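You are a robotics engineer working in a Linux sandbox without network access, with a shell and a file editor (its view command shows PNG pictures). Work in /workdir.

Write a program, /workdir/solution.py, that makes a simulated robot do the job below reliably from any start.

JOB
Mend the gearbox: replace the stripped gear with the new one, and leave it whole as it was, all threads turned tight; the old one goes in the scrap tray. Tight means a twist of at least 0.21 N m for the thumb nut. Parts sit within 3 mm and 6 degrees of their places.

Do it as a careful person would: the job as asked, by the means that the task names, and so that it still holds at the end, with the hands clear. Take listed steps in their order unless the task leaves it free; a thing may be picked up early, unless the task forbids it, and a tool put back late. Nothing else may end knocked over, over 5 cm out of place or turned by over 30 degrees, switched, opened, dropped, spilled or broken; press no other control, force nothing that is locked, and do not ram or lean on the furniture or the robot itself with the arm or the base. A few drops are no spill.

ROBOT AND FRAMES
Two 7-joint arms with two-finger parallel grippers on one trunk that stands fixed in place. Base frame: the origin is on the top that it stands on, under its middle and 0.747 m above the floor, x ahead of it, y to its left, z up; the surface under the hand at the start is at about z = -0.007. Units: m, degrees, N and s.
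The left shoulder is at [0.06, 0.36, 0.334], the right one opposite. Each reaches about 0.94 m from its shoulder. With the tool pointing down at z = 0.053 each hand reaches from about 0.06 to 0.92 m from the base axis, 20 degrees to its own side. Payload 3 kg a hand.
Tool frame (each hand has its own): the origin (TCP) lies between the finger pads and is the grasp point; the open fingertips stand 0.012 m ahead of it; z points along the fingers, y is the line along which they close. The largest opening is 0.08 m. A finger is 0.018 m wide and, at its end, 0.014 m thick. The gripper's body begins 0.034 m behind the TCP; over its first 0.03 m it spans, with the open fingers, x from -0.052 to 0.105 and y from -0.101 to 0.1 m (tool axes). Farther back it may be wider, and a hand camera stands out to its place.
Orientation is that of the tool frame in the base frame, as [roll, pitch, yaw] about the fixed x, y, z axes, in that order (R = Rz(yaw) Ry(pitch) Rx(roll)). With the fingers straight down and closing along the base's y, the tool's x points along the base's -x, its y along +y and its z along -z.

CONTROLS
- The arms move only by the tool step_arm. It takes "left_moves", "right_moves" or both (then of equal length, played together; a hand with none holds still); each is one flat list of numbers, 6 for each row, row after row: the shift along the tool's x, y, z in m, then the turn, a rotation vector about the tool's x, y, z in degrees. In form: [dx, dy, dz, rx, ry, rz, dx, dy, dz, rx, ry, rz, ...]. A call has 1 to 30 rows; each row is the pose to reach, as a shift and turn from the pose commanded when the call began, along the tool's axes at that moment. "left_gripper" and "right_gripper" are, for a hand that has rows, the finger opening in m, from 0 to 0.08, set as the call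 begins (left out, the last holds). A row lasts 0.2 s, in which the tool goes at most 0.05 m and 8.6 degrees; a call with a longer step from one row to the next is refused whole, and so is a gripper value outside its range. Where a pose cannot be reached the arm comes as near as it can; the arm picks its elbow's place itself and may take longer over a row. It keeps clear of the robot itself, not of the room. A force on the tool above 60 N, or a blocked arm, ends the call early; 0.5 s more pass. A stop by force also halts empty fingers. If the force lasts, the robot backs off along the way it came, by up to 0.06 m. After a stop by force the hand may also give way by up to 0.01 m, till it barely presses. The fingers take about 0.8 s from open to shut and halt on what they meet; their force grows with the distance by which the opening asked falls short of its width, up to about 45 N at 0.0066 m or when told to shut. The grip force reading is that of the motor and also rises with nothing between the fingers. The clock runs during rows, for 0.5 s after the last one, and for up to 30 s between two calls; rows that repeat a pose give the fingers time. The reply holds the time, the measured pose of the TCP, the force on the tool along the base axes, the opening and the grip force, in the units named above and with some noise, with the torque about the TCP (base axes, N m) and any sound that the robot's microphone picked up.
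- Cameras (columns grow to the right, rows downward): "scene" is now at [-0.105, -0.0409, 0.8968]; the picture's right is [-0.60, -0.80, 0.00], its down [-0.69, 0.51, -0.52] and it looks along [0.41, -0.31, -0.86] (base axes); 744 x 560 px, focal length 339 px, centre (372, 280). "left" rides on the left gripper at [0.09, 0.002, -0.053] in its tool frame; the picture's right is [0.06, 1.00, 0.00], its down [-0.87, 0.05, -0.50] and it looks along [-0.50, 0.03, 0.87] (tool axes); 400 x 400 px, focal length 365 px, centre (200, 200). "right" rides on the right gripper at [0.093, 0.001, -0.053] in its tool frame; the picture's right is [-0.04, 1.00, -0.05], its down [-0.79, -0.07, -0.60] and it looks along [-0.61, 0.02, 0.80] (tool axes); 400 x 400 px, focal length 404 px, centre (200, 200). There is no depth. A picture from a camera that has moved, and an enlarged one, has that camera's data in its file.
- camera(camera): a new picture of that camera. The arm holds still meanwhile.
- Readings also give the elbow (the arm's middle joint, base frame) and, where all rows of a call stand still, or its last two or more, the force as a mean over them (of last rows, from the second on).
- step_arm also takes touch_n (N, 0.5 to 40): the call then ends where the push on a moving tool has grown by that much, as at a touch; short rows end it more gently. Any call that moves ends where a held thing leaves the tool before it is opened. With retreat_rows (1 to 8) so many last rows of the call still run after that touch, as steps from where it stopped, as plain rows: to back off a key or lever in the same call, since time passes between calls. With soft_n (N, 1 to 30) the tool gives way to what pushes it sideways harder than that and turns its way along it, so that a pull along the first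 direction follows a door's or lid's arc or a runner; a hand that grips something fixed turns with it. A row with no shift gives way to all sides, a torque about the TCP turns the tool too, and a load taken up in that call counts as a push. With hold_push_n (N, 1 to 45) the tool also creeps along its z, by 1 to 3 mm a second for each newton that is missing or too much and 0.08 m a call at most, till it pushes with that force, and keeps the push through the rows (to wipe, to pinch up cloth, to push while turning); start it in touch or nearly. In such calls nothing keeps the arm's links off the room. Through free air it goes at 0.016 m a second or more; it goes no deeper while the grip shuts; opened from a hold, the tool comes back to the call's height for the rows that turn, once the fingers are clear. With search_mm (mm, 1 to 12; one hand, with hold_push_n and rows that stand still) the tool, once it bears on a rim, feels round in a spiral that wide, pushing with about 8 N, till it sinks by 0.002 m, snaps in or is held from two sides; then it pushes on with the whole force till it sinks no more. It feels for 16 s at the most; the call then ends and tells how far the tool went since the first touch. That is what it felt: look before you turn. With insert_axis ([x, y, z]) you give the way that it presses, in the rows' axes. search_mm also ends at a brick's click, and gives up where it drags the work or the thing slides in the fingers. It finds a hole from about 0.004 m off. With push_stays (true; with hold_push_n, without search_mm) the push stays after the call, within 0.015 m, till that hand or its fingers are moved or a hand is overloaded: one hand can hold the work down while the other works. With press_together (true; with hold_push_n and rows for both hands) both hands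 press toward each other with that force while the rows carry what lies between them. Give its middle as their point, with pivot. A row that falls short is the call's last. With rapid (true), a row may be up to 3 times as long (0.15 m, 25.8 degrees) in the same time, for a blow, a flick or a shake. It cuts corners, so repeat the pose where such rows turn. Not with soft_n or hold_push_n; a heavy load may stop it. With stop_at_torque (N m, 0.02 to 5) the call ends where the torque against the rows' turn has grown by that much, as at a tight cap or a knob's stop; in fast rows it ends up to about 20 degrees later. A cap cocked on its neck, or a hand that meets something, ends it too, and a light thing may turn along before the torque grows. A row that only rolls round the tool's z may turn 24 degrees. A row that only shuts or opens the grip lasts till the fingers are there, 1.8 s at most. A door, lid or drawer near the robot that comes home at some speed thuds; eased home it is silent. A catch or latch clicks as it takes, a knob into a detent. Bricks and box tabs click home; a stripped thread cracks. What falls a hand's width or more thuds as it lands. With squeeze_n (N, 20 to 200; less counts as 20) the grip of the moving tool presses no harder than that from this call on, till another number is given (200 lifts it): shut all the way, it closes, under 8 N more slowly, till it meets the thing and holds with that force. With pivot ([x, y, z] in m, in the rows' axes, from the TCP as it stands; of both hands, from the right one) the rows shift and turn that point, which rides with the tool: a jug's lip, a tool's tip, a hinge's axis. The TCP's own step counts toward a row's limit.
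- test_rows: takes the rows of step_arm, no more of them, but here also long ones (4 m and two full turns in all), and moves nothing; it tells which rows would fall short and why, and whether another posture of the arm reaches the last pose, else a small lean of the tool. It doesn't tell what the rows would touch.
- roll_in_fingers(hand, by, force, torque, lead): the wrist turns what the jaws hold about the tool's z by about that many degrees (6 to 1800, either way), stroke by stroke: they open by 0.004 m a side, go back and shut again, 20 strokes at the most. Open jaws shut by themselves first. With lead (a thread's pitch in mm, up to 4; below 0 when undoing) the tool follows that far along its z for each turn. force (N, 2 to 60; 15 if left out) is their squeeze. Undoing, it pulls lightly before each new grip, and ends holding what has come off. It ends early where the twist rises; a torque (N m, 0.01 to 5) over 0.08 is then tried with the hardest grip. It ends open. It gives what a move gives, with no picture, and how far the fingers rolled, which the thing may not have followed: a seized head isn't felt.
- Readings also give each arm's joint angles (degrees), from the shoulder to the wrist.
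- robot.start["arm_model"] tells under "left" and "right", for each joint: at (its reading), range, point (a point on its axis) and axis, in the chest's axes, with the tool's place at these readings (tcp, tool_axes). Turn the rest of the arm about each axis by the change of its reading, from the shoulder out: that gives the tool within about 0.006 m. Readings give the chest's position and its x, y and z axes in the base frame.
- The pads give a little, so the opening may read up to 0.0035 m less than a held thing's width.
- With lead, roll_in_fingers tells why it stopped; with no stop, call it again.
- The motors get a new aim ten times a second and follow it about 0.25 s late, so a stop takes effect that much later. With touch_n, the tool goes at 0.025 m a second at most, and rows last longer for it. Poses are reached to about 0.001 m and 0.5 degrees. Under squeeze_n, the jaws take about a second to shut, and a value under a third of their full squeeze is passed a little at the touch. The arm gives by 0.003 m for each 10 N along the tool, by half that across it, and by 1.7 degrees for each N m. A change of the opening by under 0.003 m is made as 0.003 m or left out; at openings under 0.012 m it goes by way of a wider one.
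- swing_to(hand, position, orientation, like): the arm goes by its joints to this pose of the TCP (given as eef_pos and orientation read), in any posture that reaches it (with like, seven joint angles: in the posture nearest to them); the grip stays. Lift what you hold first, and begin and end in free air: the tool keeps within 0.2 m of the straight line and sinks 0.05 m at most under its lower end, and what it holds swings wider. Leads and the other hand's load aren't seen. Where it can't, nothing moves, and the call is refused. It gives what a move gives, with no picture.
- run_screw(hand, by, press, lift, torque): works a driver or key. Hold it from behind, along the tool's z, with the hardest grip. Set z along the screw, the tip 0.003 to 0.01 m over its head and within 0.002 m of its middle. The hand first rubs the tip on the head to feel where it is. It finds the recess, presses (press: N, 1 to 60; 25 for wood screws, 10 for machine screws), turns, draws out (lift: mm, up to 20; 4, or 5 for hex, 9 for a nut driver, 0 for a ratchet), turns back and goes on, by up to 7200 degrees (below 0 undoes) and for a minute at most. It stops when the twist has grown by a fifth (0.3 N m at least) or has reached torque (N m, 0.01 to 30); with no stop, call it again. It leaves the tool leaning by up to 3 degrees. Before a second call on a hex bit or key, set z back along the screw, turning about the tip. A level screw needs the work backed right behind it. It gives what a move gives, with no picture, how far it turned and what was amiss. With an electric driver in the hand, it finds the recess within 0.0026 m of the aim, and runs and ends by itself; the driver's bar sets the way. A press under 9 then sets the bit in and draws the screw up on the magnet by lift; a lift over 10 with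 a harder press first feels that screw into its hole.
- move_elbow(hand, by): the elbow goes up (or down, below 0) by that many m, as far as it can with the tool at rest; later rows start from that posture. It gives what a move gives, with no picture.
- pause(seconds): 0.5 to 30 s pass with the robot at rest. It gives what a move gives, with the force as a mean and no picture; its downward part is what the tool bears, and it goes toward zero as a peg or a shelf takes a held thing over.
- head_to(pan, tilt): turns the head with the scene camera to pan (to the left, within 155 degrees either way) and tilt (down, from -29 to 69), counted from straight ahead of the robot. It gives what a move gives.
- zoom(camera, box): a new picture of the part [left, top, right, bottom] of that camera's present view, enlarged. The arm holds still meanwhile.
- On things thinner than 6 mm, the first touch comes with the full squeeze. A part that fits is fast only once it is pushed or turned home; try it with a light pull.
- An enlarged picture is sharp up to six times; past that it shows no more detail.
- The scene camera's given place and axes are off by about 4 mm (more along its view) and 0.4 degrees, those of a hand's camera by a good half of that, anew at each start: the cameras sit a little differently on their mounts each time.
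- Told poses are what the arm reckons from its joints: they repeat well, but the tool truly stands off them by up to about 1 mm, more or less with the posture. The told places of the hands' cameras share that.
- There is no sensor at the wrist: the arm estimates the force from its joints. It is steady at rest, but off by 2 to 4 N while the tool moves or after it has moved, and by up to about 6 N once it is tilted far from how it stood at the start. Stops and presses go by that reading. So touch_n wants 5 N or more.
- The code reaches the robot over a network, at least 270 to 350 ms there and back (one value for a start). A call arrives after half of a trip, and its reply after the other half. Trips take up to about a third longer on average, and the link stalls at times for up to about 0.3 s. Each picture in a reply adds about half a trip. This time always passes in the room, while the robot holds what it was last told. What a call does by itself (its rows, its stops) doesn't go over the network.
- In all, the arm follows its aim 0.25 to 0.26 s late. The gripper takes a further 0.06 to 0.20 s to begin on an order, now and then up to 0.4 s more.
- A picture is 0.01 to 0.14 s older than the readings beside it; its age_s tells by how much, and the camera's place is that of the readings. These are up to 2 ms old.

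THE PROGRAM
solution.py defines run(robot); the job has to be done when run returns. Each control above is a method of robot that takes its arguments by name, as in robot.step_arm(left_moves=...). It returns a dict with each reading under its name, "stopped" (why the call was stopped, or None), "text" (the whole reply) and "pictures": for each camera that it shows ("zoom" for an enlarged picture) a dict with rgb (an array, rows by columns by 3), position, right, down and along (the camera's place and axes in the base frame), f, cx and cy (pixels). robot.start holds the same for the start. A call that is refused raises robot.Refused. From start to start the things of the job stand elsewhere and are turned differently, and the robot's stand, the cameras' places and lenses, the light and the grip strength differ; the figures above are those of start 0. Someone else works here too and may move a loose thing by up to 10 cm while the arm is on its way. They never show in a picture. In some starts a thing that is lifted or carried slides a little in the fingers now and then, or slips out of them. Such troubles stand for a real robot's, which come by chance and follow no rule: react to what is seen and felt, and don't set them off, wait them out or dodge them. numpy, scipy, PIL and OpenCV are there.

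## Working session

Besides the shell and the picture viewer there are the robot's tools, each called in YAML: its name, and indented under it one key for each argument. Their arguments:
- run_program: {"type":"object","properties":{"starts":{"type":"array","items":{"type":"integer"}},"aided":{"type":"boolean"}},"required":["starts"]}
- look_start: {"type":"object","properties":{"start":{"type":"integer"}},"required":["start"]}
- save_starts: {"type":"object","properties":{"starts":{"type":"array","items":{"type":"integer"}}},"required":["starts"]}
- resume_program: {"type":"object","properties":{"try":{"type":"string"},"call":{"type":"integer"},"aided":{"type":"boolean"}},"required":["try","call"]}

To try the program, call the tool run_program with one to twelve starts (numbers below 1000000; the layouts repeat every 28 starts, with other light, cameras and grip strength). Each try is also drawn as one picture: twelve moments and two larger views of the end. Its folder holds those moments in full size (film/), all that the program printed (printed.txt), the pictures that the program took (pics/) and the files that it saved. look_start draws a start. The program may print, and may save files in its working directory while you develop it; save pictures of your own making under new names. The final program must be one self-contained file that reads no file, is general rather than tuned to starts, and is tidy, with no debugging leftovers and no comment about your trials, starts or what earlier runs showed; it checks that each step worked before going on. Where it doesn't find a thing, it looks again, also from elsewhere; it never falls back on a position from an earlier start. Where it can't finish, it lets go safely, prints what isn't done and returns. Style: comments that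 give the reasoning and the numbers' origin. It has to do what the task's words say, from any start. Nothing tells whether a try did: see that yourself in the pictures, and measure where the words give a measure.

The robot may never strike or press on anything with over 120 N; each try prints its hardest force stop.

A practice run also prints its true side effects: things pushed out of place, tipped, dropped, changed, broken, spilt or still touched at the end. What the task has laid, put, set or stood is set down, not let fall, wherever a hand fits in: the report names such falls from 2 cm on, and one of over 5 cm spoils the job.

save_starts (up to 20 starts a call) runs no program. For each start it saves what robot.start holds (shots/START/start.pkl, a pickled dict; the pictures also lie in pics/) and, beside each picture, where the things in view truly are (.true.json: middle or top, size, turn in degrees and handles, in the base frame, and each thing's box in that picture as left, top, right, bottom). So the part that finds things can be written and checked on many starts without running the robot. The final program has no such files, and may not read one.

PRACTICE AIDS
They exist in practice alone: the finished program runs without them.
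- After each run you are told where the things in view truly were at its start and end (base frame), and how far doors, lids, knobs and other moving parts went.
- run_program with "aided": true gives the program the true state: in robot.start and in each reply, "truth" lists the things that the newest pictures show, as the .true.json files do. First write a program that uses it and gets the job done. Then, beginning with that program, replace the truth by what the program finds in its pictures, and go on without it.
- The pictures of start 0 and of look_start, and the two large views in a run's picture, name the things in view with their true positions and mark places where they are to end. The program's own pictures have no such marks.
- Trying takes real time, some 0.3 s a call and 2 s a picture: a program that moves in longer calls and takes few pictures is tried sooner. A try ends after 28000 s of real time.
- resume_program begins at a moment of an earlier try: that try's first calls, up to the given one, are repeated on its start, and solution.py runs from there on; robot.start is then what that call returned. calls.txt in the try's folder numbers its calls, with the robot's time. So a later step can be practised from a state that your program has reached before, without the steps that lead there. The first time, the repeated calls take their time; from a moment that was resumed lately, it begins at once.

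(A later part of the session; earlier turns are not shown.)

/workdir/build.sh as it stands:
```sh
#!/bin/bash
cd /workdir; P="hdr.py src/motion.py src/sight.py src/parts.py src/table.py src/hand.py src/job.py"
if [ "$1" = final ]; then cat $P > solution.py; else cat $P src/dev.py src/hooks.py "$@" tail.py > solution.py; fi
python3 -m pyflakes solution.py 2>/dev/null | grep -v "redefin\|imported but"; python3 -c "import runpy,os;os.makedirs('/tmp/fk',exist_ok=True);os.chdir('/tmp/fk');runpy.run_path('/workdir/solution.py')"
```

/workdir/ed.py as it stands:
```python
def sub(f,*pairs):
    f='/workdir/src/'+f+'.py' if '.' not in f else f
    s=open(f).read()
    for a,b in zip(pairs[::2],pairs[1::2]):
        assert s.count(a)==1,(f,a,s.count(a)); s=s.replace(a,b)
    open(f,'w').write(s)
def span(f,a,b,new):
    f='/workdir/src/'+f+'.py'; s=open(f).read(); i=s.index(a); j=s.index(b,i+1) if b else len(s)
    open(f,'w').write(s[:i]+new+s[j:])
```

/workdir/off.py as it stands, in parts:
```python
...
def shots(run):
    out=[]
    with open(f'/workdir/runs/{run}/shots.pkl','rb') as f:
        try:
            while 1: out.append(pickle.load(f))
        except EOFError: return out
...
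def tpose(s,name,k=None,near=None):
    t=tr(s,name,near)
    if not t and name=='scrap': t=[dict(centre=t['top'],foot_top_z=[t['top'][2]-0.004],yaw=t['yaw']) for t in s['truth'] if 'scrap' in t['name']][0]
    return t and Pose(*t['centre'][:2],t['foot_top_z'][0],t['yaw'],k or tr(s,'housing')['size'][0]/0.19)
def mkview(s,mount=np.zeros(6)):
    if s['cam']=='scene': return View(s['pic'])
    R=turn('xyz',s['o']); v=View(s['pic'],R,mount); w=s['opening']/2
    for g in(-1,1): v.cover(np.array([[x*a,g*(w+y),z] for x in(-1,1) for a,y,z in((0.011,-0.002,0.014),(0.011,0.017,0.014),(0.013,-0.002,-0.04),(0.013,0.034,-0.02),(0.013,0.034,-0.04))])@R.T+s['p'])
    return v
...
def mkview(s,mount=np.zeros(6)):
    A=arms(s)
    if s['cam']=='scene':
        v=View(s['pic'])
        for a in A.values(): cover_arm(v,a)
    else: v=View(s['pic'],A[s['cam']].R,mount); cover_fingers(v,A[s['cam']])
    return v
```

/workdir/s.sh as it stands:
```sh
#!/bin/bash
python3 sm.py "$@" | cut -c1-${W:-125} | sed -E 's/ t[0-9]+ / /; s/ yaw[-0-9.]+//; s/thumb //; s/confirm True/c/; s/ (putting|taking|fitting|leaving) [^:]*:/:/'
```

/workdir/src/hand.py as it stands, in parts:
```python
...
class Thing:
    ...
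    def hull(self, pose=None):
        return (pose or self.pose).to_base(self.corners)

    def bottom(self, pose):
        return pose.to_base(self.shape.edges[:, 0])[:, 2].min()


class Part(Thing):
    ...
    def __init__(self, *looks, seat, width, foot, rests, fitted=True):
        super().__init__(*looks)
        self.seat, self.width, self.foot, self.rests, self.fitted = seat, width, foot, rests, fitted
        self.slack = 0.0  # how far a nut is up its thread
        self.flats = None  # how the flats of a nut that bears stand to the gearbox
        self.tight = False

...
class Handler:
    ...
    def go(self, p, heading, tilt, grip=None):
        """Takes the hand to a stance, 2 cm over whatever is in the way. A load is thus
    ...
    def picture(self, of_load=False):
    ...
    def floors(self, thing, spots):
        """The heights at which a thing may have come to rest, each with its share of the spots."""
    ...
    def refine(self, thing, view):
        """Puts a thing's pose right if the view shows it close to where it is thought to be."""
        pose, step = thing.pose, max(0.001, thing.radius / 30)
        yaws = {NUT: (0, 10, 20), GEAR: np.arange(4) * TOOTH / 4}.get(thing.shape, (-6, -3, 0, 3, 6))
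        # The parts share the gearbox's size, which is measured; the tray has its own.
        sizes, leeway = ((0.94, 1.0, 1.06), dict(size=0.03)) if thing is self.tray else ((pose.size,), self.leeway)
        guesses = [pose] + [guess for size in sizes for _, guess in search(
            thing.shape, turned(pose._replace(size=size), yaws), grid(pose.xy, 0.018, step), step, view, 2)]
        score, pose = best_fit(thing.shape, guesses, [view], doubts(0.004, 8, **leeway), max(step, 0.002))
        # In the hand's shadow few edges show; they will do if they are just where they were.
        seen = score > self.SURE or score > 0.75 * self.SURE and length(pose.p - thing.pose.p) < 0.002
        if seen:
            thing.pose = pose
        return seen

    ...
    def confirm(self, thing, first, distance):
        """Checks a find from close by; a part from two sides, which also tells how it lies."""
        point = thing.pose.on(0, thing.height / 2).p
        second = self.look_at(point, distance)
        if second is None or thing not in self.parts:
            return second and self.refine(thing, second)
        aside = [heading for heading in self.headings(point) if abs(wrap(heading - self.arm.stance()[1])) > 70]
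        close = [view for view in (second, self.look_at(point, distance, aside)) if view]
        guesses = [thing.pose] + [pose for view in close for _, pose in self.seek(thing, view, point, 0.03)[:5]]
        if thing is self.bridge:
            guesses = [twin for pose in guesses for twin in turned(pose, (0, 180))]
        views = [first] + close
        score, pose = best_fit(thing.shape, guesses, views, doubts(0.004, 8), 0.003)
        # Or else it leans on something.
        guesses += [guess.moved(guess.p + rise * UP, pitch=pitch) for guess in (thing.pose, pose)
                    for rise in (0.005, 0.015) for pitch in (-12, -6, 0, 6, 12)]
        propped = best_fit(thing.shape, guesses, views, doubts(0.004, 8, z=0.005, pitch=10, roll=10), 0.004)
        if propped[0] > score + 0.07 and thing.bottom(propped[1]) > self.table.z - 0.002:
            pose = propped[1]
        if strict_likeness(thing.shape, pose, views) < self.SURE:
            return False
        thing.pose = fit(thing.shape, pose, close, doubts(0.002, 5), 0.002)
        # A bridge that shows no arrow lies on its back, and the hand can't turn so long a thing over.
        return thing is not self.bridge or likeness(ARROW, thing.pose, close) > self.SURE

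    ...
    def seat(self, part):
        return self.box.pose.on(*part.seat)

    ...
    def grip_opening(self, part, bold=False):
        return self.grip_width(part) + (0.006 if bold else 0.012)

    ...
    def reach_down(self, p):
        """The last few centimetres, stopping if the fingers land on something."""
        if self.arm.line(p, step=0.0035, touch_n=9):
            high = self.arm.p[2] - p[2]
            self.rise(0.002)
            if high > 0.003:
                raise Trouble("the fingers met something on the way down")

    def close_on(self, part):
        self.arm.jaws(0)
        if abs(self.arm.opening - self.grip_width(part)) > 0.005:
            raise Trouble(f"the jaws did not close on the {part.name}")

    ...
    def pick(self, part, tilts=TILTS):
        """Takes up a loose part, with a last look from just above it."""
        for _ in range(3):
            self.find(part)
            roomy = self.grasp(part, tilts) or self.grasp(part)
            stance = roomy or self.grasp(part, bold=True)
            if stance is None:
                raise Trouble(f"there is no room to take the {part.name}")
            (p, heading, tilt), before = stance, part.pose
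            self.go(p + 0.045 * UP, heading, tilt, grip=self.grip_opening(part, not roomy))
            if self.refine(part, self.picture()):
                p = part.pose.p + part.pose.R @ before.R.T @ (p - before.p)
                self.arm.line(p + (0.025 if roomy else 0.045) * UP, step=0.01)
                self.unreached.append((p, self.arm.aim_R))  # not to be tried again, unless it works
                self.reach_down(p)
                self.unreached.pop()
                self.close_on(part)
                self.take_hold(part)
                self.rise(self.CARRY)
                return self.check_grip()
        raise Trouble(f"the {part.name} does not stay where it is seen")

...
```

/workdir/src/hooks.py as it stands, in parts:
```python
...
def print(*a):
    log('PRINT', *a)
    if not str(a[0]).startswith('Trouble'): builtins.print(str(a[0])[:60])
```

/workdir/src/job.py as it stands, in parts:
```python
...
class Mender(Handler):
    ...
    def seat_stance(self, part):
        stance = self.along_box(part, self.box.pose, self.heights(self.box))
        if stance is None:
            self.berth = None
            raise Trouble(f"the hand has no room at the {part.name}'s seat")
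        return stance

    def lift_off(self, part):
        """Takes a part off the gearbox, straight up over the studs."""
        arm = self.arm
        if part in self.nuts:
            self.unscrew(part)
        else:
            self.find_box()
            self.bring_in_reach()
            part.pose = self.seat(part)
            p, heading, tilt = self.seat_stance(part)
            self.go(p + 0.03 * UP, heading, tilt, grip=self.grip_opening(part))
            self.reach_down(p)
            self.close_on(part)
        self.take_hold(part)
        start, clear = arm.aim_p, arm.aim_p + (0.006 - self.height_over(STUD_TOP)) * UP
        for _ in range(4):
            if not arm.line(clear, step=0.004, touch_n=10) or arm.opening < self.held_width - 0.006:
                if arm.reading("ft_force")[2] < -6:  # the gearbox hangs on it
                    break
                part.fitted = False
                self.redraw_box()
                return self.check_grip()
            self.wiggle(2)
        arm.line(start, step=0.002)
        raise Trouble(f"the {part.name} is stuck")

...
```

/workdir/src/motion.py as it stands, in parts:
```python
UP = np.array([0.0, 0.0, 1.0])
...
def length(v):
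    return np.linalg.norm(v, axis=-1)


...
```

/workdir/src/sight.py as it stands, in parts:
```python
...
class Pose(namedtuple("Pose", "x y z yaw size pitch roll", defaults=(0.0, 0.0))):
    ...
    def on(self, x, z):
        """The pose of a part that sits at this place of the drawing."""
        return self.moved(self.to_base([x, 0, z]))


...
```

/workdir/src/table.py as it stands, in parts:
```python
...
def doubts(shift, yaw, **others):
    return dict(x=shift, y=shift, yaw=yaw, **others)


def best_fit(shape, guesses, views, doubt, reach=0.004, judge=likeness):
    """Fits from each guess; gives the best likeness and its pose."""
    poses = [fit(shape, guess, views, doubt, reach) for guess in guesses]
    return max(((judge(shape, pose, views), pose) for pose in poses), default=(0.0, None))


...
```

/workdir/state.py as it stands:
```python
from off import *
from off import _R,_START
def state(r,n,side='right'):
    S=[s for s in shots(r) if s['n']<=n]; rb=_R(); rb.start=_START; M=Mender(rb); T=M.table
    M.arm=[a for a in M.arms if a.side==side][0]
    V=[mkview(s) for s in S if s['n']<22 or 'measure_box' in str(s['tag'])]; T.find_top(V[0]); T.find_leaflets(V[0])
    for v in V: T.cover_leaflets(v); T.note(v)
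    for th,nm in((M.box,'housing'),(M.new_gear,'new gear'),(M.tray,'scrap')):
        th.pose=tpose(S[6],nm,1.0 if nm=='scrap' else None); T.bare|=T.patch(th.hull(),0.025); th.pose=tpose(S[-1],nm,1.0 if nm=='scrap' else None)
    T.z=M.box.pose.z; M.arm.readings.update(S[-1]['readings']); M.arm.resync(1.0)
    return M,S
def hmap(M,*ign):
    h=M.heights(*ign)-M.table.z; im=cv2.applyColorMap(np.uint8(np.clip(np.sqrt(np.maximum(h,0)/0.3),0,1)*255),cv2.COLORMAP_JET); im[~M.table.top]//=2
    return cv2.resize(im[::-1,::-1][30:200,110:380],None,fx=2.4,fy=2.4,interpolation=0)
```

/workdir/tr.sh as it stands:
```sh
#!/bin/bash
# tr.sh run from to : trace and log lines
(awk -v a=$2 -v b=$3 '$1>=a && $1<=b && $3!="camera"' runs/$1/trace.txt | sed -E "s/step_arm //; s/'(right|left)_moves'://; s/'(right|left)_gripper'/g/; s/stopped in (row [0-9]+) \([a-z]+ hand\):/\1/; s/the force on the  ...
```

```bash
cd /workdir && python3 - <<'E'
from ed import *
sub('hand','''        propped = best_fit(thing.shape, guesses, views, doubts(0.004, 8, z=0.005, pitch=10, roll=10), 0.004)
        if propped[0] > score + 0.07 and thing.bottom(propped[1]) > self.table.z - 0.002:
            pose = propped[1]
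''','''        better, propped = best_fit(thing.shape, guesses, views, doubts(0.004, 8, z=0.005, pitch=10, roll=10), 0.004)
        floor = min(z for z, spots in self.floors(thing, thing.hull(propped)[:, :2]) if len(spots))
        if better > score + 0.07 and thing.bottom(propped) > floor - 0.002:
            pose = propped
''',
'''        # In the hand's shadow few edges show''','''        if score < 0.5 and thing in (self.bridge, self.box):  # moved endwise, it would still show its long edges
            guesses = [pose.on(x, 0) for x in np.arange(-20, 21) * 0.005]
            slid = best_fit(thing.shape, guesses, [view], doubts(0.003, 2), 0.003)
            score, pose = slid if slid[0] > score + 0.1 else (score, pose)
        # In the hand's shadow few edges show''',
'''            if self.refine(part, self.picture()):
''','''            if self.refine(part, self.picture()) and length(part.pose.p - before.p) < 0.01:
''')
sub('job','''            part.pose = self.seat(part)
            p, heading, tilt = self.seat_stance(part)
            self.go(p + 0.03 * UP, heading, tilt, grip=self.grip_opening(part))
            self.reach_down(p)
            self.close_on(part)
''','''            part.pose = self.seat(part).on(0, part.slack)
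            p, heading, tilt = self.seat_stance(part)
            self.go(p + (part.slack + 0.03) * UP, heading, tilt, grip=self.grip_opening(part))
            self.reach_down(p + part.slack * UP)
            self.close_on(part)
''')
sub('hand','''# how far a nut is up its thread''','''# how far it is above its seat''')
E
cat > t25.py <<'E'
from state import *
M,S=state('036_start33',474)
b=M.bridge; b.fitted=False; b.pose=tpose(S[-2],'bridge'); print(b.pose[:4],tpose(S[-1],'bridge')[:4]); t=time.time()
print(M.refine(b,mkview(S[-1])),np.array(b.pose[:4]),time.time()-t)
E
python3 t25.py
```

```text
(0.345, -0.205, -0.007, -106.0) (0.366, -0.131, -0.007, -105.0)
True [   0.367    -0.133    -0.0093 -105.3531] 0.2303471565246582
```

```bash
cd /workdir && cp -r src old/src_037 && ./build.sh
```

```text
(no output)
```

run_program:
  starts: [100,101,102,103,104,105,106,107,108,109,110,111]
  aided: true

```text
start 100: the program ran to its end; ended at 1623 s after 815 calls; force stops 0; side effects: none; picture: runs/037_start100/film.png
truly, at the start (base frame, m): gearbox housing middle [0.38, -0.318, 0.04], turned -63.0 degrees; step gear middle [0.373, -0.305, 0.045], turned -63.0 degrees; new gear middle [0.451, -0.562, 0.005], turned 11.0 degrees; gear bridge middle [0.38, -0.318, 0.067], turned -63.0 degrees; thumb nut middle [0.346, -0.253, 0.08], turned -63.0 degrees; thumb nut middle [0.413, -0.383, 0.081], turned -157.0 degrees; stripped gear middle [0.389, -0.336, 0.049], turned -63.0 degrees; scrap tray top [0.46, -0.697, -0.001], turned -77.0 degrees; gearbox leaflet middle [0.59, -0.3, 0.133], turned -84.0 degrees; scrap tray middle [0.46, -0.697, 0.009], turned -77.0 degrees
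truly, at the end (base frame, m): gearbox housing middle [0.38, -0.321, 0.04], turned -63.0 degrees; step gear middle [0.374, -0.308, 0.045], turned -63.0 degrees; new gear middle [0.39, -0.339, 0.049], turned 104.0 degrees; gear bridge middle [0.381, -0.321, 0.067], turned -63.0 degrees; thumb nut middle [0.347, -0.256, 0.08], turned 30.0 degrees; thumb nut middle [0.413, -0.386, 0.08], turned -2.0 degrees; stripped gear middle [0.461, -0.7, 0.009], turned 177.0 degrees; scrap tray top [0.46, -0.697, -0.001], turned -77.0 degrees
truly, parts that move: motor pinion turns from 0 (shut) to 360 (open) degrees: -0 at the start, -0 to -0 on the way, 0 at the end
The gearbox is mended.

start 101: the program ran to its end; ended at 1007 s after 483 calls; force stops 0; side effects: none; picture: runs/037_start101/film.png
truly, at the start (base frame, m): gearbox housing middle [0.169, -0.165, 0.041], turned -47.0 degrees; step gear middle [0.159, -0.154, 0.046], turned -47.0 degrees; new gear middle [0.338, -0.241, 0.006], turned 177.0 degrees; gear bridge middle [0.169, -0.165, 0.068], turned -47.0 degrees; thumb nut middle [0.119, -0.112, 0.082], turned 75.0 degrees; thumb nut middle [0.22, -0.218, 0.084], turned -72.0 degrees; stripped gear middle [0.183, -0.18, 0.051], turned -47.0 degrees; scrap tray top [0.346, -0.371, 0.0], turned -71.0 degrees; gearbox leaflet middle [0.551, 0.007, 0.133], turned -89.0 degrees; scrap tray middle [0.346, -0.371, 0.01], turned -71.0 degrees
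truly, at the end (base frame, m): gearbox housing middle [0.169, -0.163, 0.041], turned -46.0 degrees; step gear middle [0.158, -0.153, 0.046], turned -46.0 degrees; new gear middle [0.338, -0.241, 0.006], turned 177.0 degrees; gear bridge middle [0.295, 0.101, 0.002], turned -87.0 degrees; thumb nut middle [0.191, 0.07, 0.004], turned 51.0 degrees; thumb nut middle [0.37, 0.011, 0.004], turned 133.0 degrees; stripped gear middle [0.43, -0.304, 0.006], turned -56.0 degrees; scrap tray top [0.346, -0.371, 0.0], turned -71.0 degrees
truly, parts that move: motor pinion turns from 0 (shut) to 360 (open) degrees: 0 at the start, 0 to 0 on the way, -0 at the end
Not done: putting the stripped gear in the tray; fitting the

start 102: the program ran to its end; ended at 1738 s after 885 calls; force stops 0; side effects: none; picture: runs/037_start102/film.png
truly, at the start (base frame, m): gearbox housing middle [0.115, -0.175, 0.042], turned -111.0 degrees; step gear middle [0.12, -0.161, 0.047], turned -111.0 degrees; new gear middle [0.401, -0.213, 0.008], turned -18.0 degrees; gear bridge middle [0.115, -0.175, 0.069], turned -111.0 degrees; thumb nut middle [0.141, -0.108, 0.083], turned 37.0 degrees; thumb nut middle [0.089, -0.243, 0.084], turned 34.0 degrees; stripped gear middle [0.108, -0.194, 0.052], turned -111.0 degrees; scrap tray top [0.374, -0.423, 0.001], turned 156.0 degrees; gearbox leaflet middle [0.582, -0.156, 0.128], turned -98.0 degrees; scrap tray middle [0.374, -0.423, 0.011], turned 156.0 degrees
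truly, at the end (base frame, m): gearbox housing middle [0.123, -0.172, 0.042], turned -107.0 degrees; step gear middle [0.127, -0.158, 0.047], turned -107.0 degrees; new gear middle [0.117, -0.191, 0.052], turned 74.0 degrees; gear bridge middle [0.122, -0.172, 0.069], turned -107.0 degrees; thumb nut middle [0.144, -0.103, 0.082], turned 77.0 degrees; thumb nut middle [0.102, -0.241, 0.082], turned 68.0 degrees; stripped gear middle [0.385, -0.422, 0.011], turned 129.0 degrees; scrap tray top [0.374, -0.423, 0.001], turned 156.0 degrees
truly, parts that move: motor pinion turns from 0 (shut) to 360 (open) degrees: 0 at the start, 0 to 0 on the way, 0 at the end
Not done: leaving the gearbox in its place, with its nuts ti

start 103: the program ran to its end; ended at 1320 s after 658 calls; force stops 0; side effects: none; picture: runs/037_start103/film.png
truly, at the start (base frame, m): gearbox housing middle [0.444, -0.257, 0.042], turned -62.0 degrees; step gear middle [0.437, -0.244, 0.047], turned -62.0 degrees; new gear middle [0.317, -0.359, 0.007], turned 137.0 degrees; gear bridge middle [0.444, -0.257, 0.07], turned -62.0 degrees; thumb nut middle [0.409, -0.192, 0.084], turned -76.0 degrees; thumb nut middle [0.479, -0.323, 0.083], turned -62.0 degrees; stripped gear middle [0.454, -0.275, 0.052], turned -62.0 degrees; scrap tray top [0.32, -0.629, 0.001], turned -89.0 degrees; gearbox leaflet middle [0.668, -0.385, 0.134], turned -87.0 degrees; scrap tray middle [0.32, -0.629, 0.012], turned -89.0 degrees; control board middle [0.306, 0.206, 0.006], turned -96.0 degrees
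truly, at the end (base frame, m): gearbox housing middle [0.443, -0.257, 0.042], turned -62.0 degrees; step gear middle [0.436, -0.244, 0.047], turned -63.0 degrees; new gear middle [0.453, -0.275, 0.052], turned -129.0 degrees; gear bridge middle [0.443, -0.256, 0.07], turned -62.0 degrees; thumb nut middle [0.408, -0.192, 0.083], turned 96.0 degrees; thumb nut middle [0.478, -0.322, 0.083], turned 160.0 degrees; stripped gear middle [0.321, -0.628, 0.011], turned 175.0 degrees; scrap tray top [0.32, -0.629, 0.001], turned -89.0 degrees
truly, parts that move: motor pinion turns from 0 (shut) to 360 (open) degrees: -0 at the start, -0 to -0 on the way, 0 at the end
The gearbox is mended.

start 104: the program ran to its end; ended at 1517 s after 751 calls; force stops 0; side effects: none; picture: runs/037_start104/film.png
truly, at the start (base frame, m): gearbox housing middle [0.368, -0.321, 0.043], turned -114.0 degrees; step gear middle [0.374, -0.307, 0.047], turned -114.0 degrees; new gear middle [0.354, -0.546, 0.008], turned 30.0 degrees; gear bridge middle [0.368, -0.321, 0.069], turned -114.0 degrees; thumb nut middle [0.397, -0.254, 0.084], turned -13.0 degrees; thumb nut middle [0.339, -0.387, 0.082], turned -114.0 degrees; stripped gear middle [0.36, -0.339, 0.052], turned -114.0 degrees; gearbox leaflet middle [0.572, -0.427, 0.139], turned -97.0 degrees; scrap tray middle [0.274, -0.705, 0.013], turned -128.0 degrees
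truly, at the end (base frame, m): gearbox housing middle [0.369, -0.319, 0.043], turned -115.0 degrees; step gear middle [0.375, -0.305, 0.047], turned -119.0 degrees; new gear middle [0.361, -0.337, 0.052], turned 97.0 degrees; gear bridge middle [0.37, -0.318, 0.069], turned -115.0 degrees; thumb nut middle [0.399, -0.253, 0.082], turned 13.0 degrees; thumb nut middle [0.339, -0.384, 0.082], turned 136.0 degrees; stripped gear middle [0.275, -0.706, 0.012], turned 163.0 degrees; scrap tray top [0.274, -0.705, 0.002], turned -128.0 degrees
truly, parts that move: motor pinion turns from 0 (shut) to 360 (open) degrees: 0 at the start, 0 to 2.7 on the way, 2.7 at the end
The gearbox is mended.

start 105: the program ran to its end; ended at 2395 s after 1199 calls; force stops 0; side effects: none; picture: runs/037_start105/film.png
truly, at the start (base frame, m): gearbox housing middle [0.358, -0.312, 0.04], turned -99.0 degrees; step gear middle [0.36, -0.297, 0.045], turned -99.0 degrees; gear bridge middle [0.358, -0.312, 0.066], turned -99.0 degrees; thumb nut middle [0.369, -0.241, 0.08], turned -99.0 degrees; thumb nut middle [0.347, -0.382, 0.08], turned -99.0 degrees; stripped gear middle [0.355, -0.331, 0.049], turned -99.0 degrees; scrap tray top [0.282, -0.678, -0.001], turned -75.0 degrees; gearbox leaflet middle [0.548, -0.526, 0.13], turned -94.0 degrees; wheel motor middle [0.323, 0.163, 0.021], turned -94.0 degrees; control board middle [0.264, 0.056, 0.005], turned -113.0 degrees; scrap tray middle [0.282, -0.678, 0.009], turned -75.0 degrees; junior robot leaflet middle [0.569, 0.342, 0.13], turned -99.0 degrees; motor clip middle [0.201, 0.183, 0.007], turned -90.0 degrees
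truly, at the end (base frame, m): gearbox housing middle [0.359, -0.31, 0.04], turned -98.0 degrees; step gear middle [0.361, -0.296, 0.045], turned -101.0 degrees; new gear middle [0.356, -0.33, 0.049], turned 58.0 degrees; gear bridge middle [0.36, -0.31, 0.066], turned -98.0 degrees; thumb nut middle [0.369, -0.239, 0.08], turned 162.0 degrees; thumb nut middle [0.349, -0.381, 0.08], turned 157.0 degrees; stripped gear middle [0.282, -0.68, 0.009], turned 164.0 degrees; scrap tray top [0.282, -0.678, -0.001], turned -75.0 degrees
truly, parts that move: motor pinion turns from 0 (shut) to 360 (open) degrees: -0 at the start, -0 to 1.3 on the way, 1.3 at the end
The gearbox is mended.

start 106: the program ran to its end; ended at 1550 s after 833 calls; force stops 0; side effects: none; picture: runs/037_start106/film.png
truly, at the start (base frame, m): gearbox housing middle [0.276, -0.234, 0.042], turned -66.0 degrees; step gear middle [0.27, -0.221, 0.047], turned -66.0 degrees; new gear middle [0.344, -0.437, 0.007], turned -100.0 degrees; gear bridge middle [0.276, -0.234, 0.069], turned -66.0 degrees; thumb nut middle [0.247, -0.169, 0.083], turned -33.0 degrees; thumb nut middle [0.306, -0.3, 0.083], turned -147.0 degrees; stripped gear middle [0.285, -0.252, 0.052], turned -66.0 degrees; gearbox leaflet middle [0.6, -0.341, 0.141], turned -84.0 degrees; scrap tray middle [0.24, -0.653, 0.011], turned 12.0 degrees
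truly, at the end (base frame, m): gearbox housing middle [0.277, -0.234, 0.042], turned -70.0 degrees; step gear middle [0.272, -0.221, 0.047], turned -70.0 degrees; new gear middle [0.283, -0.253, 0.052], turned -15.0 degrees; gear bridge middle [0.277, -0.234, 0.069], turned -70.0 degrees; thumb nut middle [0.252, -0.167, 0.082], turned 118.0 degrees; thumb nut middle [0.302, -0.302, 0.082], turned -131.0 degrees
truly, parts that move: motor pinion turns from 0 (shut) to 360 (open) degrees: 0 at the start, 0 to 0 on the way, 0 at the end
The gearbox is mended.

start 107: the program ran to its end; ended at 1366 s after 723 calls; force stops 0; side effects: none; picture: runs/037_start107/film.png
truly, at the start (base frame, m): gearbox housing middle [0.331, -0.28, 0.048], turned -79.0 degrees; step gear middle [0.328, -0.264, 0.053], turned -79.0 degrees; new gear middle [0.333, -0.428, 0.01], turned -144.0 degrees; gear bridge middle [0.331, -0.28, 0.077], turned -79.0 degrees; thumb nut middle [0.317, -0.203, 0.092], turned 11.0 degrees; thumb nut middle [0.345, -0.357, 0.094], turned 151.0 degrees; stripped gear middle [0.335, -0.302, 0.058], turned -79.0 degrees; scrap tray top [0.45, -0.622, 0.004], turned -123.0 degrees; motor pinion middle [0.322, -0.231, 0.042], turned to 0.0 degrees (shut 0.0, open 360.0); gearbox leaflet middle [0.615, -0.371, 0.13], turned -85.0 degrees; scrap tray middle [0.45, -0.622, 0.013], turned -123.0 degrees
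truly, at the end (base frame, m): gearbox housing middle [0.332, -0.279, 0.048], turned -79.0 degrees; step gear middle [0.329, -0.263, 0.053], turned -79.0 degrees; new gear middle [0.336, -0.3, 0.058], turned -51.0 degrees; gear bridge middle [0.332, -0.278, 0.077], turned -79.0 degrees; thumb nut middle [0.317, -0.202, 0.091], turned 78.0 degrees; thumb nut middle [0.347, -0.356, 0.091], turned 90.0 degrees; stripped gear middle [0.451, -0.624, 0.014], turned -174.0 degrees; scrap tray top [0.45, -0.622, 0.004], turned -123.0 degrees
truly, parts that move: motor pinion turns from 0 (shut) to 360 (open) degrees: 0 at the start, 0 to 0 on the way, 0 at the end
The gearbox is mended.

start 108: the program ran to its end; ended at 1516 s after 712 calls; force stops 0; side effects: none; picture: runs/037_start108/film.png
truly, at the start (base frame, m): gearbox housing middle [0.314, 0.251, 0.037], turned -56.0 degrees; step gear middle [0.306, 0.263, 0.042], turned -56.0 degrees; new gear middle [0.311, -0.114, 0.001], turned -122.0 degrees; gear bridge middle [0.314, 0.251, 0.065], turned -56.0 degrees; thumb nut middle [0.273, 0.314, 0.079], turned -56.0 degrees; thumb nut middle [0.356, 0.188, 0.08], turned -120.0 degrees; stripped gear middle [0.326, 0.233, 0.047], turned -56.0 degrees; scrap tray top [0.496, -0.021, -0.006], turned -67.0 degrees; scrap tray middle [0.496, -0.021, 0.004], turned -67.0 degrees; gearbox leaflet middle [0.516, 0.266, 0.117], turned -82.0 degrees; control board middle [0.266, 0.661, 0.0], turned -109.0 degrees
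truly, at the end (base frame, m): gearbox housing middle [0.316, 0.25, 0.037], turned -57.0 degrees; step gear middle [0.307, 0.262, 0.042], turned -57.0 degrees; new gear middle [0.327, 0.232, 0.047], turned -29.0 degrees; gear bridge middle [0.315, 0.25, 0.065], turned -56.0 degrees; thumb nut middle [0.274, 0.313, 0.079], turned 92.0 degrees; thumb nut middle [0.357, 0.187, 0.079], turned 95.0 degrees; stripped gear middle [0.495, -0.025, 0.005], turned -113.0 degrees; scrap tray top [0.496, -0.021, -0.006], turned -67.0 degrees
truly, parts that move: motor pinion turns from 0 (shut) to 360 (open) degrees: 0 at the start, 0 to 0 on the way, -0 at the end
The gearbox is mended.

start 109: the program ran to its end; ended at 1362 s after 690 calls; force stops 0; side effects: none; picture: runs/037_start109/film.png
truly, at the start (base frame, m): gearbox housing middle [0.219, -0.322, 0.044], turned -80.0 degrees; step gear middle [0.216, -0.308, 0.049], turned -80.0 degrees; new gear middle [0.296, -0.515, 0.009], turned -20.0 degrees; gear bridge middle [0.219, -0.322, 0.072], turned -80.0 degrees; thumb nut middle [0.207, -0.249, 0.085], turned -80.0 degrees; thumb nut middle [0.231, -0.395, 0.088], turned -40.0 degrees; stripped gear middle [0.222, -0.343, 0.054], turned -80.0 degrees; scrap tray top [0.237, -0.685, 0.002], turned -111.0 degrees; scrap tray middle [0.237, -0.685, 0.012], turned -111.0 degrees
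truly, at the end (base frame, m): gearbox housing middle [0.219, -0.322, 0.044], turned -81.0 degrees; step gear middle [0.216, -0.307, 0.049], turned -80.0 degrees; new gear middle [0.222, -0.342, 0.054], turned 85.0 degrees; gear bridge middle [0.219, -0.322, 0.071], turned -81.0 degrees; thumb nut middle [0.207, -0.249, 0.085], turned 180.0 degrees; thumb nut middle [0.23, -0.395, 0.085], turned -36.0 degrees
truly, parts that move: motor pinion turns from 0 (shut) to 360 (open) degrees: 0 at the start, 0 to 0 on the way, 0 at the end
The gearbox is mended.

start 110: the program ran to its end; ended at 1147 s after 574 calls; force stops 0; side effects: none; picture: runs/037_start110/film.png
truly, at the start (base frame, m): gearbox housing middle [0.401, -0.275, 0.036], turned -97.0 degrees; step gear middle [0.402, -0.26, 0.041], turned -97.0 degrees; new gear middle [0.218, -0.327, 0.0], turned -16.0 degrees; gear bridge middle [0.401, -0.275, 0.063], turned -97.0 degrees; thumb nut middle [0.41, -0.202, 0.076], turned -97.0 degrees; thumb nut middle [0.391, -0.348, 0.077], turned 37.0 degrees; stripped gear middle [0.398, -0.296, 0.045], turned -97.0 degrees; gearbox leaflet middle [0.604, -0.361, 0.123], turned -82.0 degrees; scrap tray middle [0.24, -0.544, 0.003], turned 8.0 degrees
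truly, at the end (base frame, m): gearbox housing middle [0.4, -0.276, 0.036], turned -97.0 degrees; step gear middle [0.402, -0.261, 0.041], turned -97.0 degrees; new gear middle [0.398, -0.296, 0.045], turned 0.0 degrees; gear bridge middle [0.4, -0.276, 0.063], turned -97.0 degrees; thumb nut middle [0.409, -0.203, 0.076], turned -125.0 degrees; thumb nut middle [0.391, -0.349, 0.076], turned 165.0 degrees; stripped gear middle [0.24, -0.544, 0.004], turned -115.0 degrees; scrap tray top [0.24, -0.544, -0.006], turned 8.0 degrees
truly, parts that move: motor pinion turns from 0 (shut) to 360 (open) degrees: 0 at the start, 0 to 0 on the way, -0 at the end
The gearbox is mended.

start 111: the program ran to its end; ended at 1370 s after 706 calls; force stops 0; side effects: none; picture: runs/037_start111/film.png
truly, at the start (base frame, m): gearbox housing middle [0.353, -0.314, 0.042], turned -93.0 degrees; step gear middle [0.354, -0.299, 0.047], turned -93.0 degrees; new gear middle [0.294, -0.463, 0.008], turned 141.0 degrees; gear bridge middle [0.353, -0.314, 0.068], turned -93.0 degrees; thumb nut middle [0.356, -0.243, 0.083], turned -168.0 degrees; thumb nut middle [0.349, -0.385, 0.081], turned -93.0 degrees; stripped gear middle [0.352, -0.334, 0.051], turned -93.0 degrees; scrap tray top [0.441, -0.635, 0.002], turned -83.0 degrees; gearbox leaflet middle [0.599, -0.211, 0.142], turned -80.0 degrees; scrap tray middle [0.441, -0.635, 0.013], turned -83.0 degrees; control board middle [0.277, 0.211, 0.008], turned -51.0 degrees
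truly, at the end (base frame, m): gearbox housing middle [0.353, -0.311, 0.042], turned -93.0 degrees; step gear middle [0.354, -0.297, 0.047], turned -93.0 degrees; new gear middle [0.352, -0.331, 0.051], turned -136.0 degrees; gear bridge middle [0.354, -0.312, 0.068], turned -93.0 degrees; thumb nut middle [0.357, -0.24, 0.081], turned 167.0 degrees; thumb nut middle [0.349, -0.382, 0.081], turned 126.0 degrees; stripped gear middle [0.443, -0.637, 0.012], turned -178.0 degrees; scrap tray top [0.442, -0.635, 0.002], turned -83.0 degrees
truly, parts that move: motor pinion turns from 0 (shut) to 360 (open) degrees: 0 at the start, 0 to 0 on the way, -0 at the end
The gearbox is mended.
```

```bash
cd /workdir && W=200 ./s.sh 037 9 | grep -v "REFUSED" | uniq -f1 | cut -c1-190
```

```text
== 037_start100 f2 w0 p4 S -2 (14)S 3 (6)S 6 S 20 38 19 31 36 |30| S 8 (21)S N 37 46 |23| 38 48 |23| 35 48 |23| 
   248 c 0.6 nut err[-0.7 0.7 -0.4] lean0/0 z0
   592 c 0.65 nut err[-0.4 0.7 -0.4] lean0/0 z0
== 037_start101 f0 w0 p4 
   101 c 0.44 tray err[-239.9 55.6 -0.5] lean0/0 z0
   321: the hand can't get at the tray
   482 Not done: putting the stripped gear in the tray; fitting the new gear; fitting the bridge; putting the first n
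== 037_start102 f1 w0 p5 (8)S 4 ...S 7 (13)S 24 24 32 46 |30| (4)S 1 (19)S 1 ..o 40 33 32 |30| 43 48 |30| 47 N 60 |23| 
   346 c 0.59 nut err[-0.3 0.6 0.0] lean0/0 z0
   763: the hand has no room to tighten the nut
   884 Not done: leaving the gearbox in its place, with its nuts tight
== 037_start103 f0 w0 p5 (12)S 2 (6)S 24 36 33 38 |16| ..S 4 (15)S 0 .S 28 32 33 39 |30| 48 51 |30| 
== 037_start104 f1 w0 p5 .S -1 (15)o 23 35 50 |16| (18)S 45 34 52 |16| 40 52 |16| 23 26 40 27 66 |30| 
   319 c 0.75 bridge err[0.0 -0.0 0.1] lean0/0 z0
   525 c 0.78 nut err[0.2 0.3 0.1] lean0/0 z0
== 037_start105 f3 w0 p10 (4)S 0 (10)S 24 13 29 28 32 33 56 |30| (14)S N 37 30 52 |23| S 1 (5)S 5 (9)S 29 25 43 35 |30| 53 43 |30| 73 |30| 
   372 c 0.8 nut err[0.6 0.3 -0.8] lean0/0 z0
   575 c 0.63 nut err[-73.9 -66.8 -32.8] lean0/0 z0
   575: there is no room to take the nut
   941: the nut was upside down
   966 c 0.52 nut err[0.6 -0.1 -0.3] lean180/180 z0
   985 c 0.45 nut err[-0.7 -0.5 0.8] lean90/90 z-0
   1003 c 0.75 nut err[0.3 -0.2 -0.5] lean0/0 z0
== 037_start106 f0 w0 p5 S -3 (13)S -20 (7)S -8 (6)S 21 18 28 18 17 54 59 |30| ...S 4 (5)S 1 ..S -2 ...S 2 (11)S 26 18 29 32 58 |30| 35 58 |30| 57 N 49 |23| 
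== 037_start107 f0 w0 p5 S 0 (22)S 30 29 33 39 |23| (12)S -2 (8)S 1 ..S 1 S 24 37 42 |30| 50 56 |30| 25 31 40 49 |30| 
== 037_start108 f1 w0 p5 (16)o S 35 39 40 |9| (16)S 2 S 39 50 |9| 15 52 65 |16| 60 60 |16| 
   246 c 0.75 new gear err[-0.6 -0.6 0.8] lean0/0 z0
   328 c 0.62 nut err[-0.2 -0.2 1.4] lean38/38 z0
   353 c 0.63 nut err[0.2 -0.9 0.8] lean0/0 z0
== 037_start109 f0 w0 p5 (14)S 27 1 23 12 32 34 31 35 |30| S -2 (15)S 16 42 38 41 |30| 57 37 |30| 51 53 |30| 
== 037_start110 f0 w0 p6 (16)S 18 12 31 45 47 |30| (16)S 32 48 43 |30| 
== 037_start111 f2 w0 p5 (8)S 3 (10)S 38 45 |9| (5)S 2 (13)S 13 31 32 38 41 |30| N 32 48 34 |23| 44 46 |23| 
```

```bash
cd /workdir && grep "choose_arm\|tray" runs/037_start101/log.txt | cut -c1-190 | head -8; cat > t26.py <<'E'
from off import *
S={s['n']:s for s in shots('037_start101')}
ns=[n for n in S if 95<n<=101][-3:]; print(ns,[n for n in S if n<25])
cv2.imwrite('v/a.png',np.hstack([cv2.resize(np.uint8(S[n]['pic']['rgb']),(300,300)) for n in [7]+ns])[...,::-1])
E
python3 t26.py; grep "walk\|draw_tight" runs/037_start102/log.txt | tail -8 | cut -c1-60 | tr '\n' ';'; echo; awk '$1>=345 && $1<=760' runs/037_start105/log.txt | grep "Trouble\|confirm\|take_hold\|refine False\|set_down\|walk" | cut -c1-110 | head -24
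```

```text
21 t44 choose_arm right 2 gearbox err[6.2 1.2 -1.0] yaw0.5 lean0/0 new gear err[5.0 -3.3 -1.0] yaw-0.3 lean0/0 tray [0.3506,-0.3727,-0.005,19.2] lean0
87 t166 seek 0.3366 tray err[316.8 81.7 -0.5] yaw-25.7 lean0/0 [[0.33,0],[0.24,0],[0.23,0]]
91 t176 seek 0.4044 tray err[48.9 433.7 -0.5] yaw-17.8 lean0/0 [[0.29,0],[0.28,0],[0.18,0]]
93 t180 refine False 0.29 tray [0.3949,0.0627,-0.0045,91.2] lean0
93 t180 confirm False 0.29 tray [0.3949,0.0627,-0.0045,91.2] lean0 z0
95 t183 seek 0.426 tray err[-245.1 212.5 -0.5] yaw24.5 lean0/0 [[0.34,0],[0.19,0],[0.18,0]]
97 t188 refine False 0.29 tray err[-245.1 212.5 -0.5] yaw24.5 lean0/0
97 t188 confirm False 0.29 tray err[-245.1 212.5 -0.5] yaw24.5 lean0/0 z0
[97, 99, 101] [6, 7, 8, 9, 11, 13, 17]
759 t1506 draw_tight True 30;776 t1534 walk 0.0116;800 t1578 walk 0.0116;813 t1600 draw_tight True 23;851 t1678 walk 0.0122;864 t1702 walk 0.0121;878 t1727 walk 0.0123;882 t1733 walk 0.0122;
372 t794 confirm True 0.8 thumb nut err[0.6 0.3 -0.8] yaw-0.6 lean0/0 z0
379 t810 take_hold  see_hold 0.52 thumb nut err[-0.4 0.4 0.2] yaw0.6 lean0/1
532 t1072 take_hold  see_hold 0.52 thumb nut err[0.2 -0.2 -0.8] yaw-0.5 lean0/0
538 t1083 set_down True [0.52,-0.2,0.0131] 10 0
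546 t1094 take_hold  see_hold 0.54 thumb nut err[-0.1 0.2 0.2] yaw-0.8 lean0/0
548 t1098 PRINT Trouble in putting the second nut on: the thumb nut slipped out of the fingers
575 t1161 confirm True 0.63 thumb nut err[-73.9 -66.8 -32.8] yaw-1.8 lean0/0 z0
575 t1161 PRINT Trouble in putting the second nut on: there is no room to take the thumb nut
607 t1230 walk 0.0013
610 t1236 PRINT Trouble in putting the second nut on: there is no room to take the thumb nut
669 t1362 walk 0.0025
680 t1381 take_hold  see_hold 0.45 thumb nut err[1.2 -0.6 -0.8] yaw1.8 lean0/180
686 t1394 set_down True [0.505,-0.2,0.0132] 29.9 0
723 t1481 walk 0.0053
757 t1549 take_hold  see_hold 0.47 thumb nut err[-1.5 -1.9 -0.6] yaw-1.1 lean0/180
```

View /workdir/v/a.png

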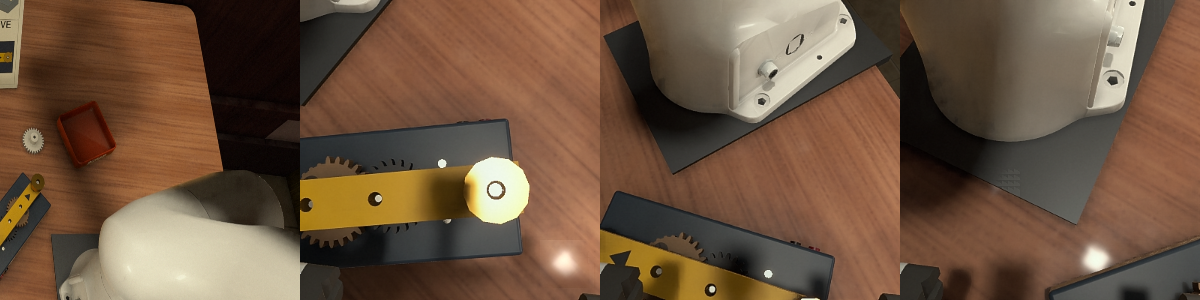

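```bash
cd /workdir && ./tr.sh 037_start101 50 86 34 | sed -E "s/\{'hand':'right','position':\[[^]]*\],//; s/'orientation':\[[^]]*\]\}//" | awk '{ if ($3=="swing_to") print $1,"sw",$5,$6,$11; else if ($2 ~ /^t/) print substr($0,1,90); else print $1,$3,$4,$5,$10,$11,$12,$13,$14,$15,$16 }' | cut -c1-175
```

```text
50 sw [-.0165,-.2046,.241] [-179.9,-59.9,5.4] [130.2,-30.7,24,168,-22,90
51 sw [-.0168,-.2045,.2412] [-179.9,-59.9,5.4] [148.2,-28.2,4.5,167.3,-27.3,
52 t104 measure_box gearbox err[0.2 0.1 -0.5] yaw0.4 lean0/0 0.9642 [0.183,0.087,0.091] [0
53 {(30,[.0983,-.0448,.1818,-69.8139,-15.0403,57.7652]),g:.08} [.045,-.1559,.4376] [-179.8,-52.4,-30.2] [128.1,-37.9,-4.4,141.3,-26.4,123.9,-29.3] ["right hand out of reach, a
54 {(19,[.1288,-.1937,.2154,-49.6771,-15.4657,84.6718])} [.0458,-.156,.4345] [-179.7,-52.5,-30.1] [128,-38.1,-4.5,141.9,-26.6,123.4,-29.3] ["right hand out of reach, approache
55 {(30,[.0326,.0115,.4997,-99.3818,-4.8278,135.4898]),g:.08} [.0457,-.156,.4345] [-179.7,-52.4,-30.1] [128,-38.1,-4.4,141.9,-26.6,123.4,-29.3] ["right hand out of reach, appr
56 {(27,[.0221,-.0072,.485,-81.9145,-14.7621,111.776]),g:.08} [.0457,-.156,.4345] [-179.7,-52.5,-30.1] [128,-38.1,-4.4,141.9,-26.6,123.4,-29.3] ["right hand out of reach, appr
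57 {(28,[.0767,-.0109,.4669,-95.9184,-8.619,119.4162]),g:.08} [.0457,-.156,.4345] [-179.7,-52.5,-30.1] [128,-38.1,-4.4,141.9,-26.6,123.4,-29.3] ["right hand out of reach, appr
58 {(29,[.0833,.0023,.4755,-105.1272,-4.0562,130.9386]),g:.08} [.0457,-.156,.4345] [-179.7,-52.5,-30.1] [128,-38.1,-4.4,141.9,-26.6,123.4,-29.3] ["right hand out of reach, app
59 {(27,[.0682,-.0209,.4559,-86.6425,-12.5193,107.8172]),g:.08} [.0457,-.156,.4345] [-179.7,-52.5,-30.1] [128,-38.1,-4.4,141.9,-26.6,123.4,-29.3] ["right hand out of reach, ap
60 {(30,[.1039,-.1463,.4402,-83.1657,-12.5545,95.1536]),g:.08} [.0457,-.156,.4345] [-179.7,-52.5,-30.1] [128,-38.1,-4.4,141.9,-26.6,123.4,-29.3] ["right hand out of reach, app
61 {(7,[-.0291,-.1356,.0275,-11.9492,-4.6331,23.0946])} [.0457,-.156,.4345] [-179.7,-52.5,-30.1] [128,-38.1,-4.4,141.9,-26.6,123.4,-29.3] ["right hand out of reach, approached
62 {(30,[.1046,-.1463,.4326,-89.3302,-10.6645,101.1041]),g:.08} [.0457,-.156,.4345] [-179.7,-52.5,-30.1] [128,-38.1,-4.4,141.9,-26.6,123.4,-29.3] ["right hand out of reach, ap
63 {(9,[-.0515,-.1533,.0202,-15.0541,-5.2039,28.7059])} [.0457,-.156,.4345] [-179.7,-52.5,-30.1] [128,-38.1,-4.4,141.9,-26.6,123.4,-29.3] ["right hand out of reach, approached
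64 {(30,[.1023,-.1435,.447,-76.7048,-14.4928,88.7742]),g:.08} [.0457,-.156,.4345] [-179.7,-52.5,-30.1] [128,-38.1,-4.4,141.9,-26.6,123.4,-29.3] ["right hand out of reach, appr
65 {(6,[-.0099,-.1136,.0321,-9.1313,-4.0026,17.9042])} [.0457,-.156,.4345] [-179.7,-52.5,-30.1] [128,-38.1,-4.4,141.9,-26.6,123.4,-29.3] ["right hand out of reach, approached
66 {(28,[.0478,-.151,.43,-82.8897,-13.9248,103.1264]),g:.08} [.0457,-.156,.4345] [-179.7,-52.5,-30.1] [128,-38.1,-4.4,141.9,-26.6,123.4,-29.3] ["right hand out of reach, appro
67 {(27,[.0569,-.1426,.4418,-92.1879,-10.2647,114.7506]),g:.08} [.0457,-.156,.4345] [-179.7,-52.5,-30.1] [128,-38.1,-4.4,141.9,-26.6,123.4,-29.3] ["right hand out of reach, ap
68 {(27,[.0378,-.1553,.4169,-73.5456,-17.042,91.4508]),g:.08} [.0457,-.156,.4345] [-179.7,-52.5,-30.1] [128,-38.1,-4.4,141.9,-26.6,123.4,-29.3] ["right hand out of reach, appr
69 {(24,[-.0146,-.0379,.3481,-82.6349,-14.0169,102.8079]),g:.08} [.0457,-.156,.4345] [-179.7,-52.5,-30.1] [128,-38.1,-4.4,141.9,-26.6,123.4,-29.3] ["right hand out of reach, a
70 {(22,[-.0055,-.0295,.3599,-91.9345,-10.3726,114.4336]),g:.08} [.0457,-.156,.4345] [-179.7,-52.5,-30.1] [128,-38.1,-4.4,141.9,-26.6,123.4,-29.3] ["right hand out of reach, a
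71 {(22,[-.0246,-.0421,.335,-73.2896,-17.1202,91.131]),g:.08} [.0457,-.156,.4345] [-179.7,-52.5,-30.1] [128,-38.1,-4.4,141.9,-26.6,123.4,-29.3] ["right hand out of reach, appr
72 {(26,[.0539,.1292,.4365,-110.1038,-1.2531,137.1693]),g:.08} [.0457,-.156,.4345] [-179.7,-52.5,-30.1] [128,-38.1,-4.4,141.9,-26.6,123.4,-29.3] ["right hand out of reach, app
73 {(25,[.0629,.1043,.4201,-112.8205,-1.0237,135.3587]),g:.08} [.0457,-.156,.4345] [-179.7,-52.5,-30.1] [128,-38.1,-4.4,141.9,-26.6,123.4,-29.3] ["right hand out of reach, app
74 {(3,[-.0163,-.042,.0109,-6.4402,-2.1038,13.1708])} [.0457,-.156,.4345] [-179.7,-52.5,-30.1] [128,-38.1,-4.4,141.9,-26.6,123.4,-29.3] ["right hand out of reach, approached
75 {(25,[.0485,.1146,.4295,-100.9406,-6.2243,125.6992]),g:.08} [.0457,-.156,.4345] [-179.7,-52.5,-30.1] [128,-38.1,-4.4,141.9,-26.6,123.4,-29.3] ["right hand out of reach, app
76 {(30,[.1207,-.0328,.453,-92.333,-9.788,104.5182]),g:.08} [.0457,-.156,.4345] [-179.7,-52.5,-30.1] [128,-38.1,-4.4,141.9,-26.6,123.4,-29.3] ["right hand out of reach, approa
77 {(8,[-.0114,-.1577,.0436,-15.5662,-5.1939,29.6825])} [.0457,-.156,.4345] [-179.7,-52.5,-30.1] [128,-38.1,-4.4,141.9,-26.6,123.4,-29.3] ["right hand out of reach, approached
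78 {(30,[.1219,-.0353,.4466,-98.1506,-7.9209,109.9678]),g:.08} [.0457,-.156,.4345] [-179.7,-52.5,-30.1] [128,-38.1,-4.4,141.9,-26.6,123.4,-29.3] ["right hand out of reach, app
79 {(9,[-.0319,-.1789,.0372,-19.0047,-5.6962,35.7833])} [.0457,-.156,.4345] [-179.7,-52.5,-30.1] [128,-38.1,-4.4,141.9,-26.6,123.4,-29.3] ["right hand out of reach, approached
80 {(30,[.1181,-.0279,.4581,-86.2403,-11.7084,98.6873]),g:.08} [.0457,-.156,.4345] [-179.7,-52.5,-30.1] [128,-38.1,-4.4,141.9,-26.6,123.4,-29.3] ["right hand out of reach, app
81 {(7,[.006,-.1327,.0475,-12.3959,-4.6269,23.958])} [.0457,-.156,.4345] [-179.7,-52.5,-30.1] [128,-38.1,-4.4,141.9,-26.6,123.4,-29.3] ["right hand out of reach, approached
82 {(30,[.0908,-.2215,.3923,-23.4915,-19.7681,25.5741]),g:.08} [.0457,-.156,.4345] [-179.7,-52.5,-30.1] [128,-38.1,-4.4,141.9,-26.6,123.4,-29.3] ["right hand out of reach, app
83 {(17,[.1526,-.0526,.1631,-5.6533,-7.0262,10.401])} [.0457,-.156,.4345] [-179.7,-52.5,-30.1] [128,-38.1,-4.4,141.9,-26.6,123.4,-29.3] ["right hand out of reach, approached
```

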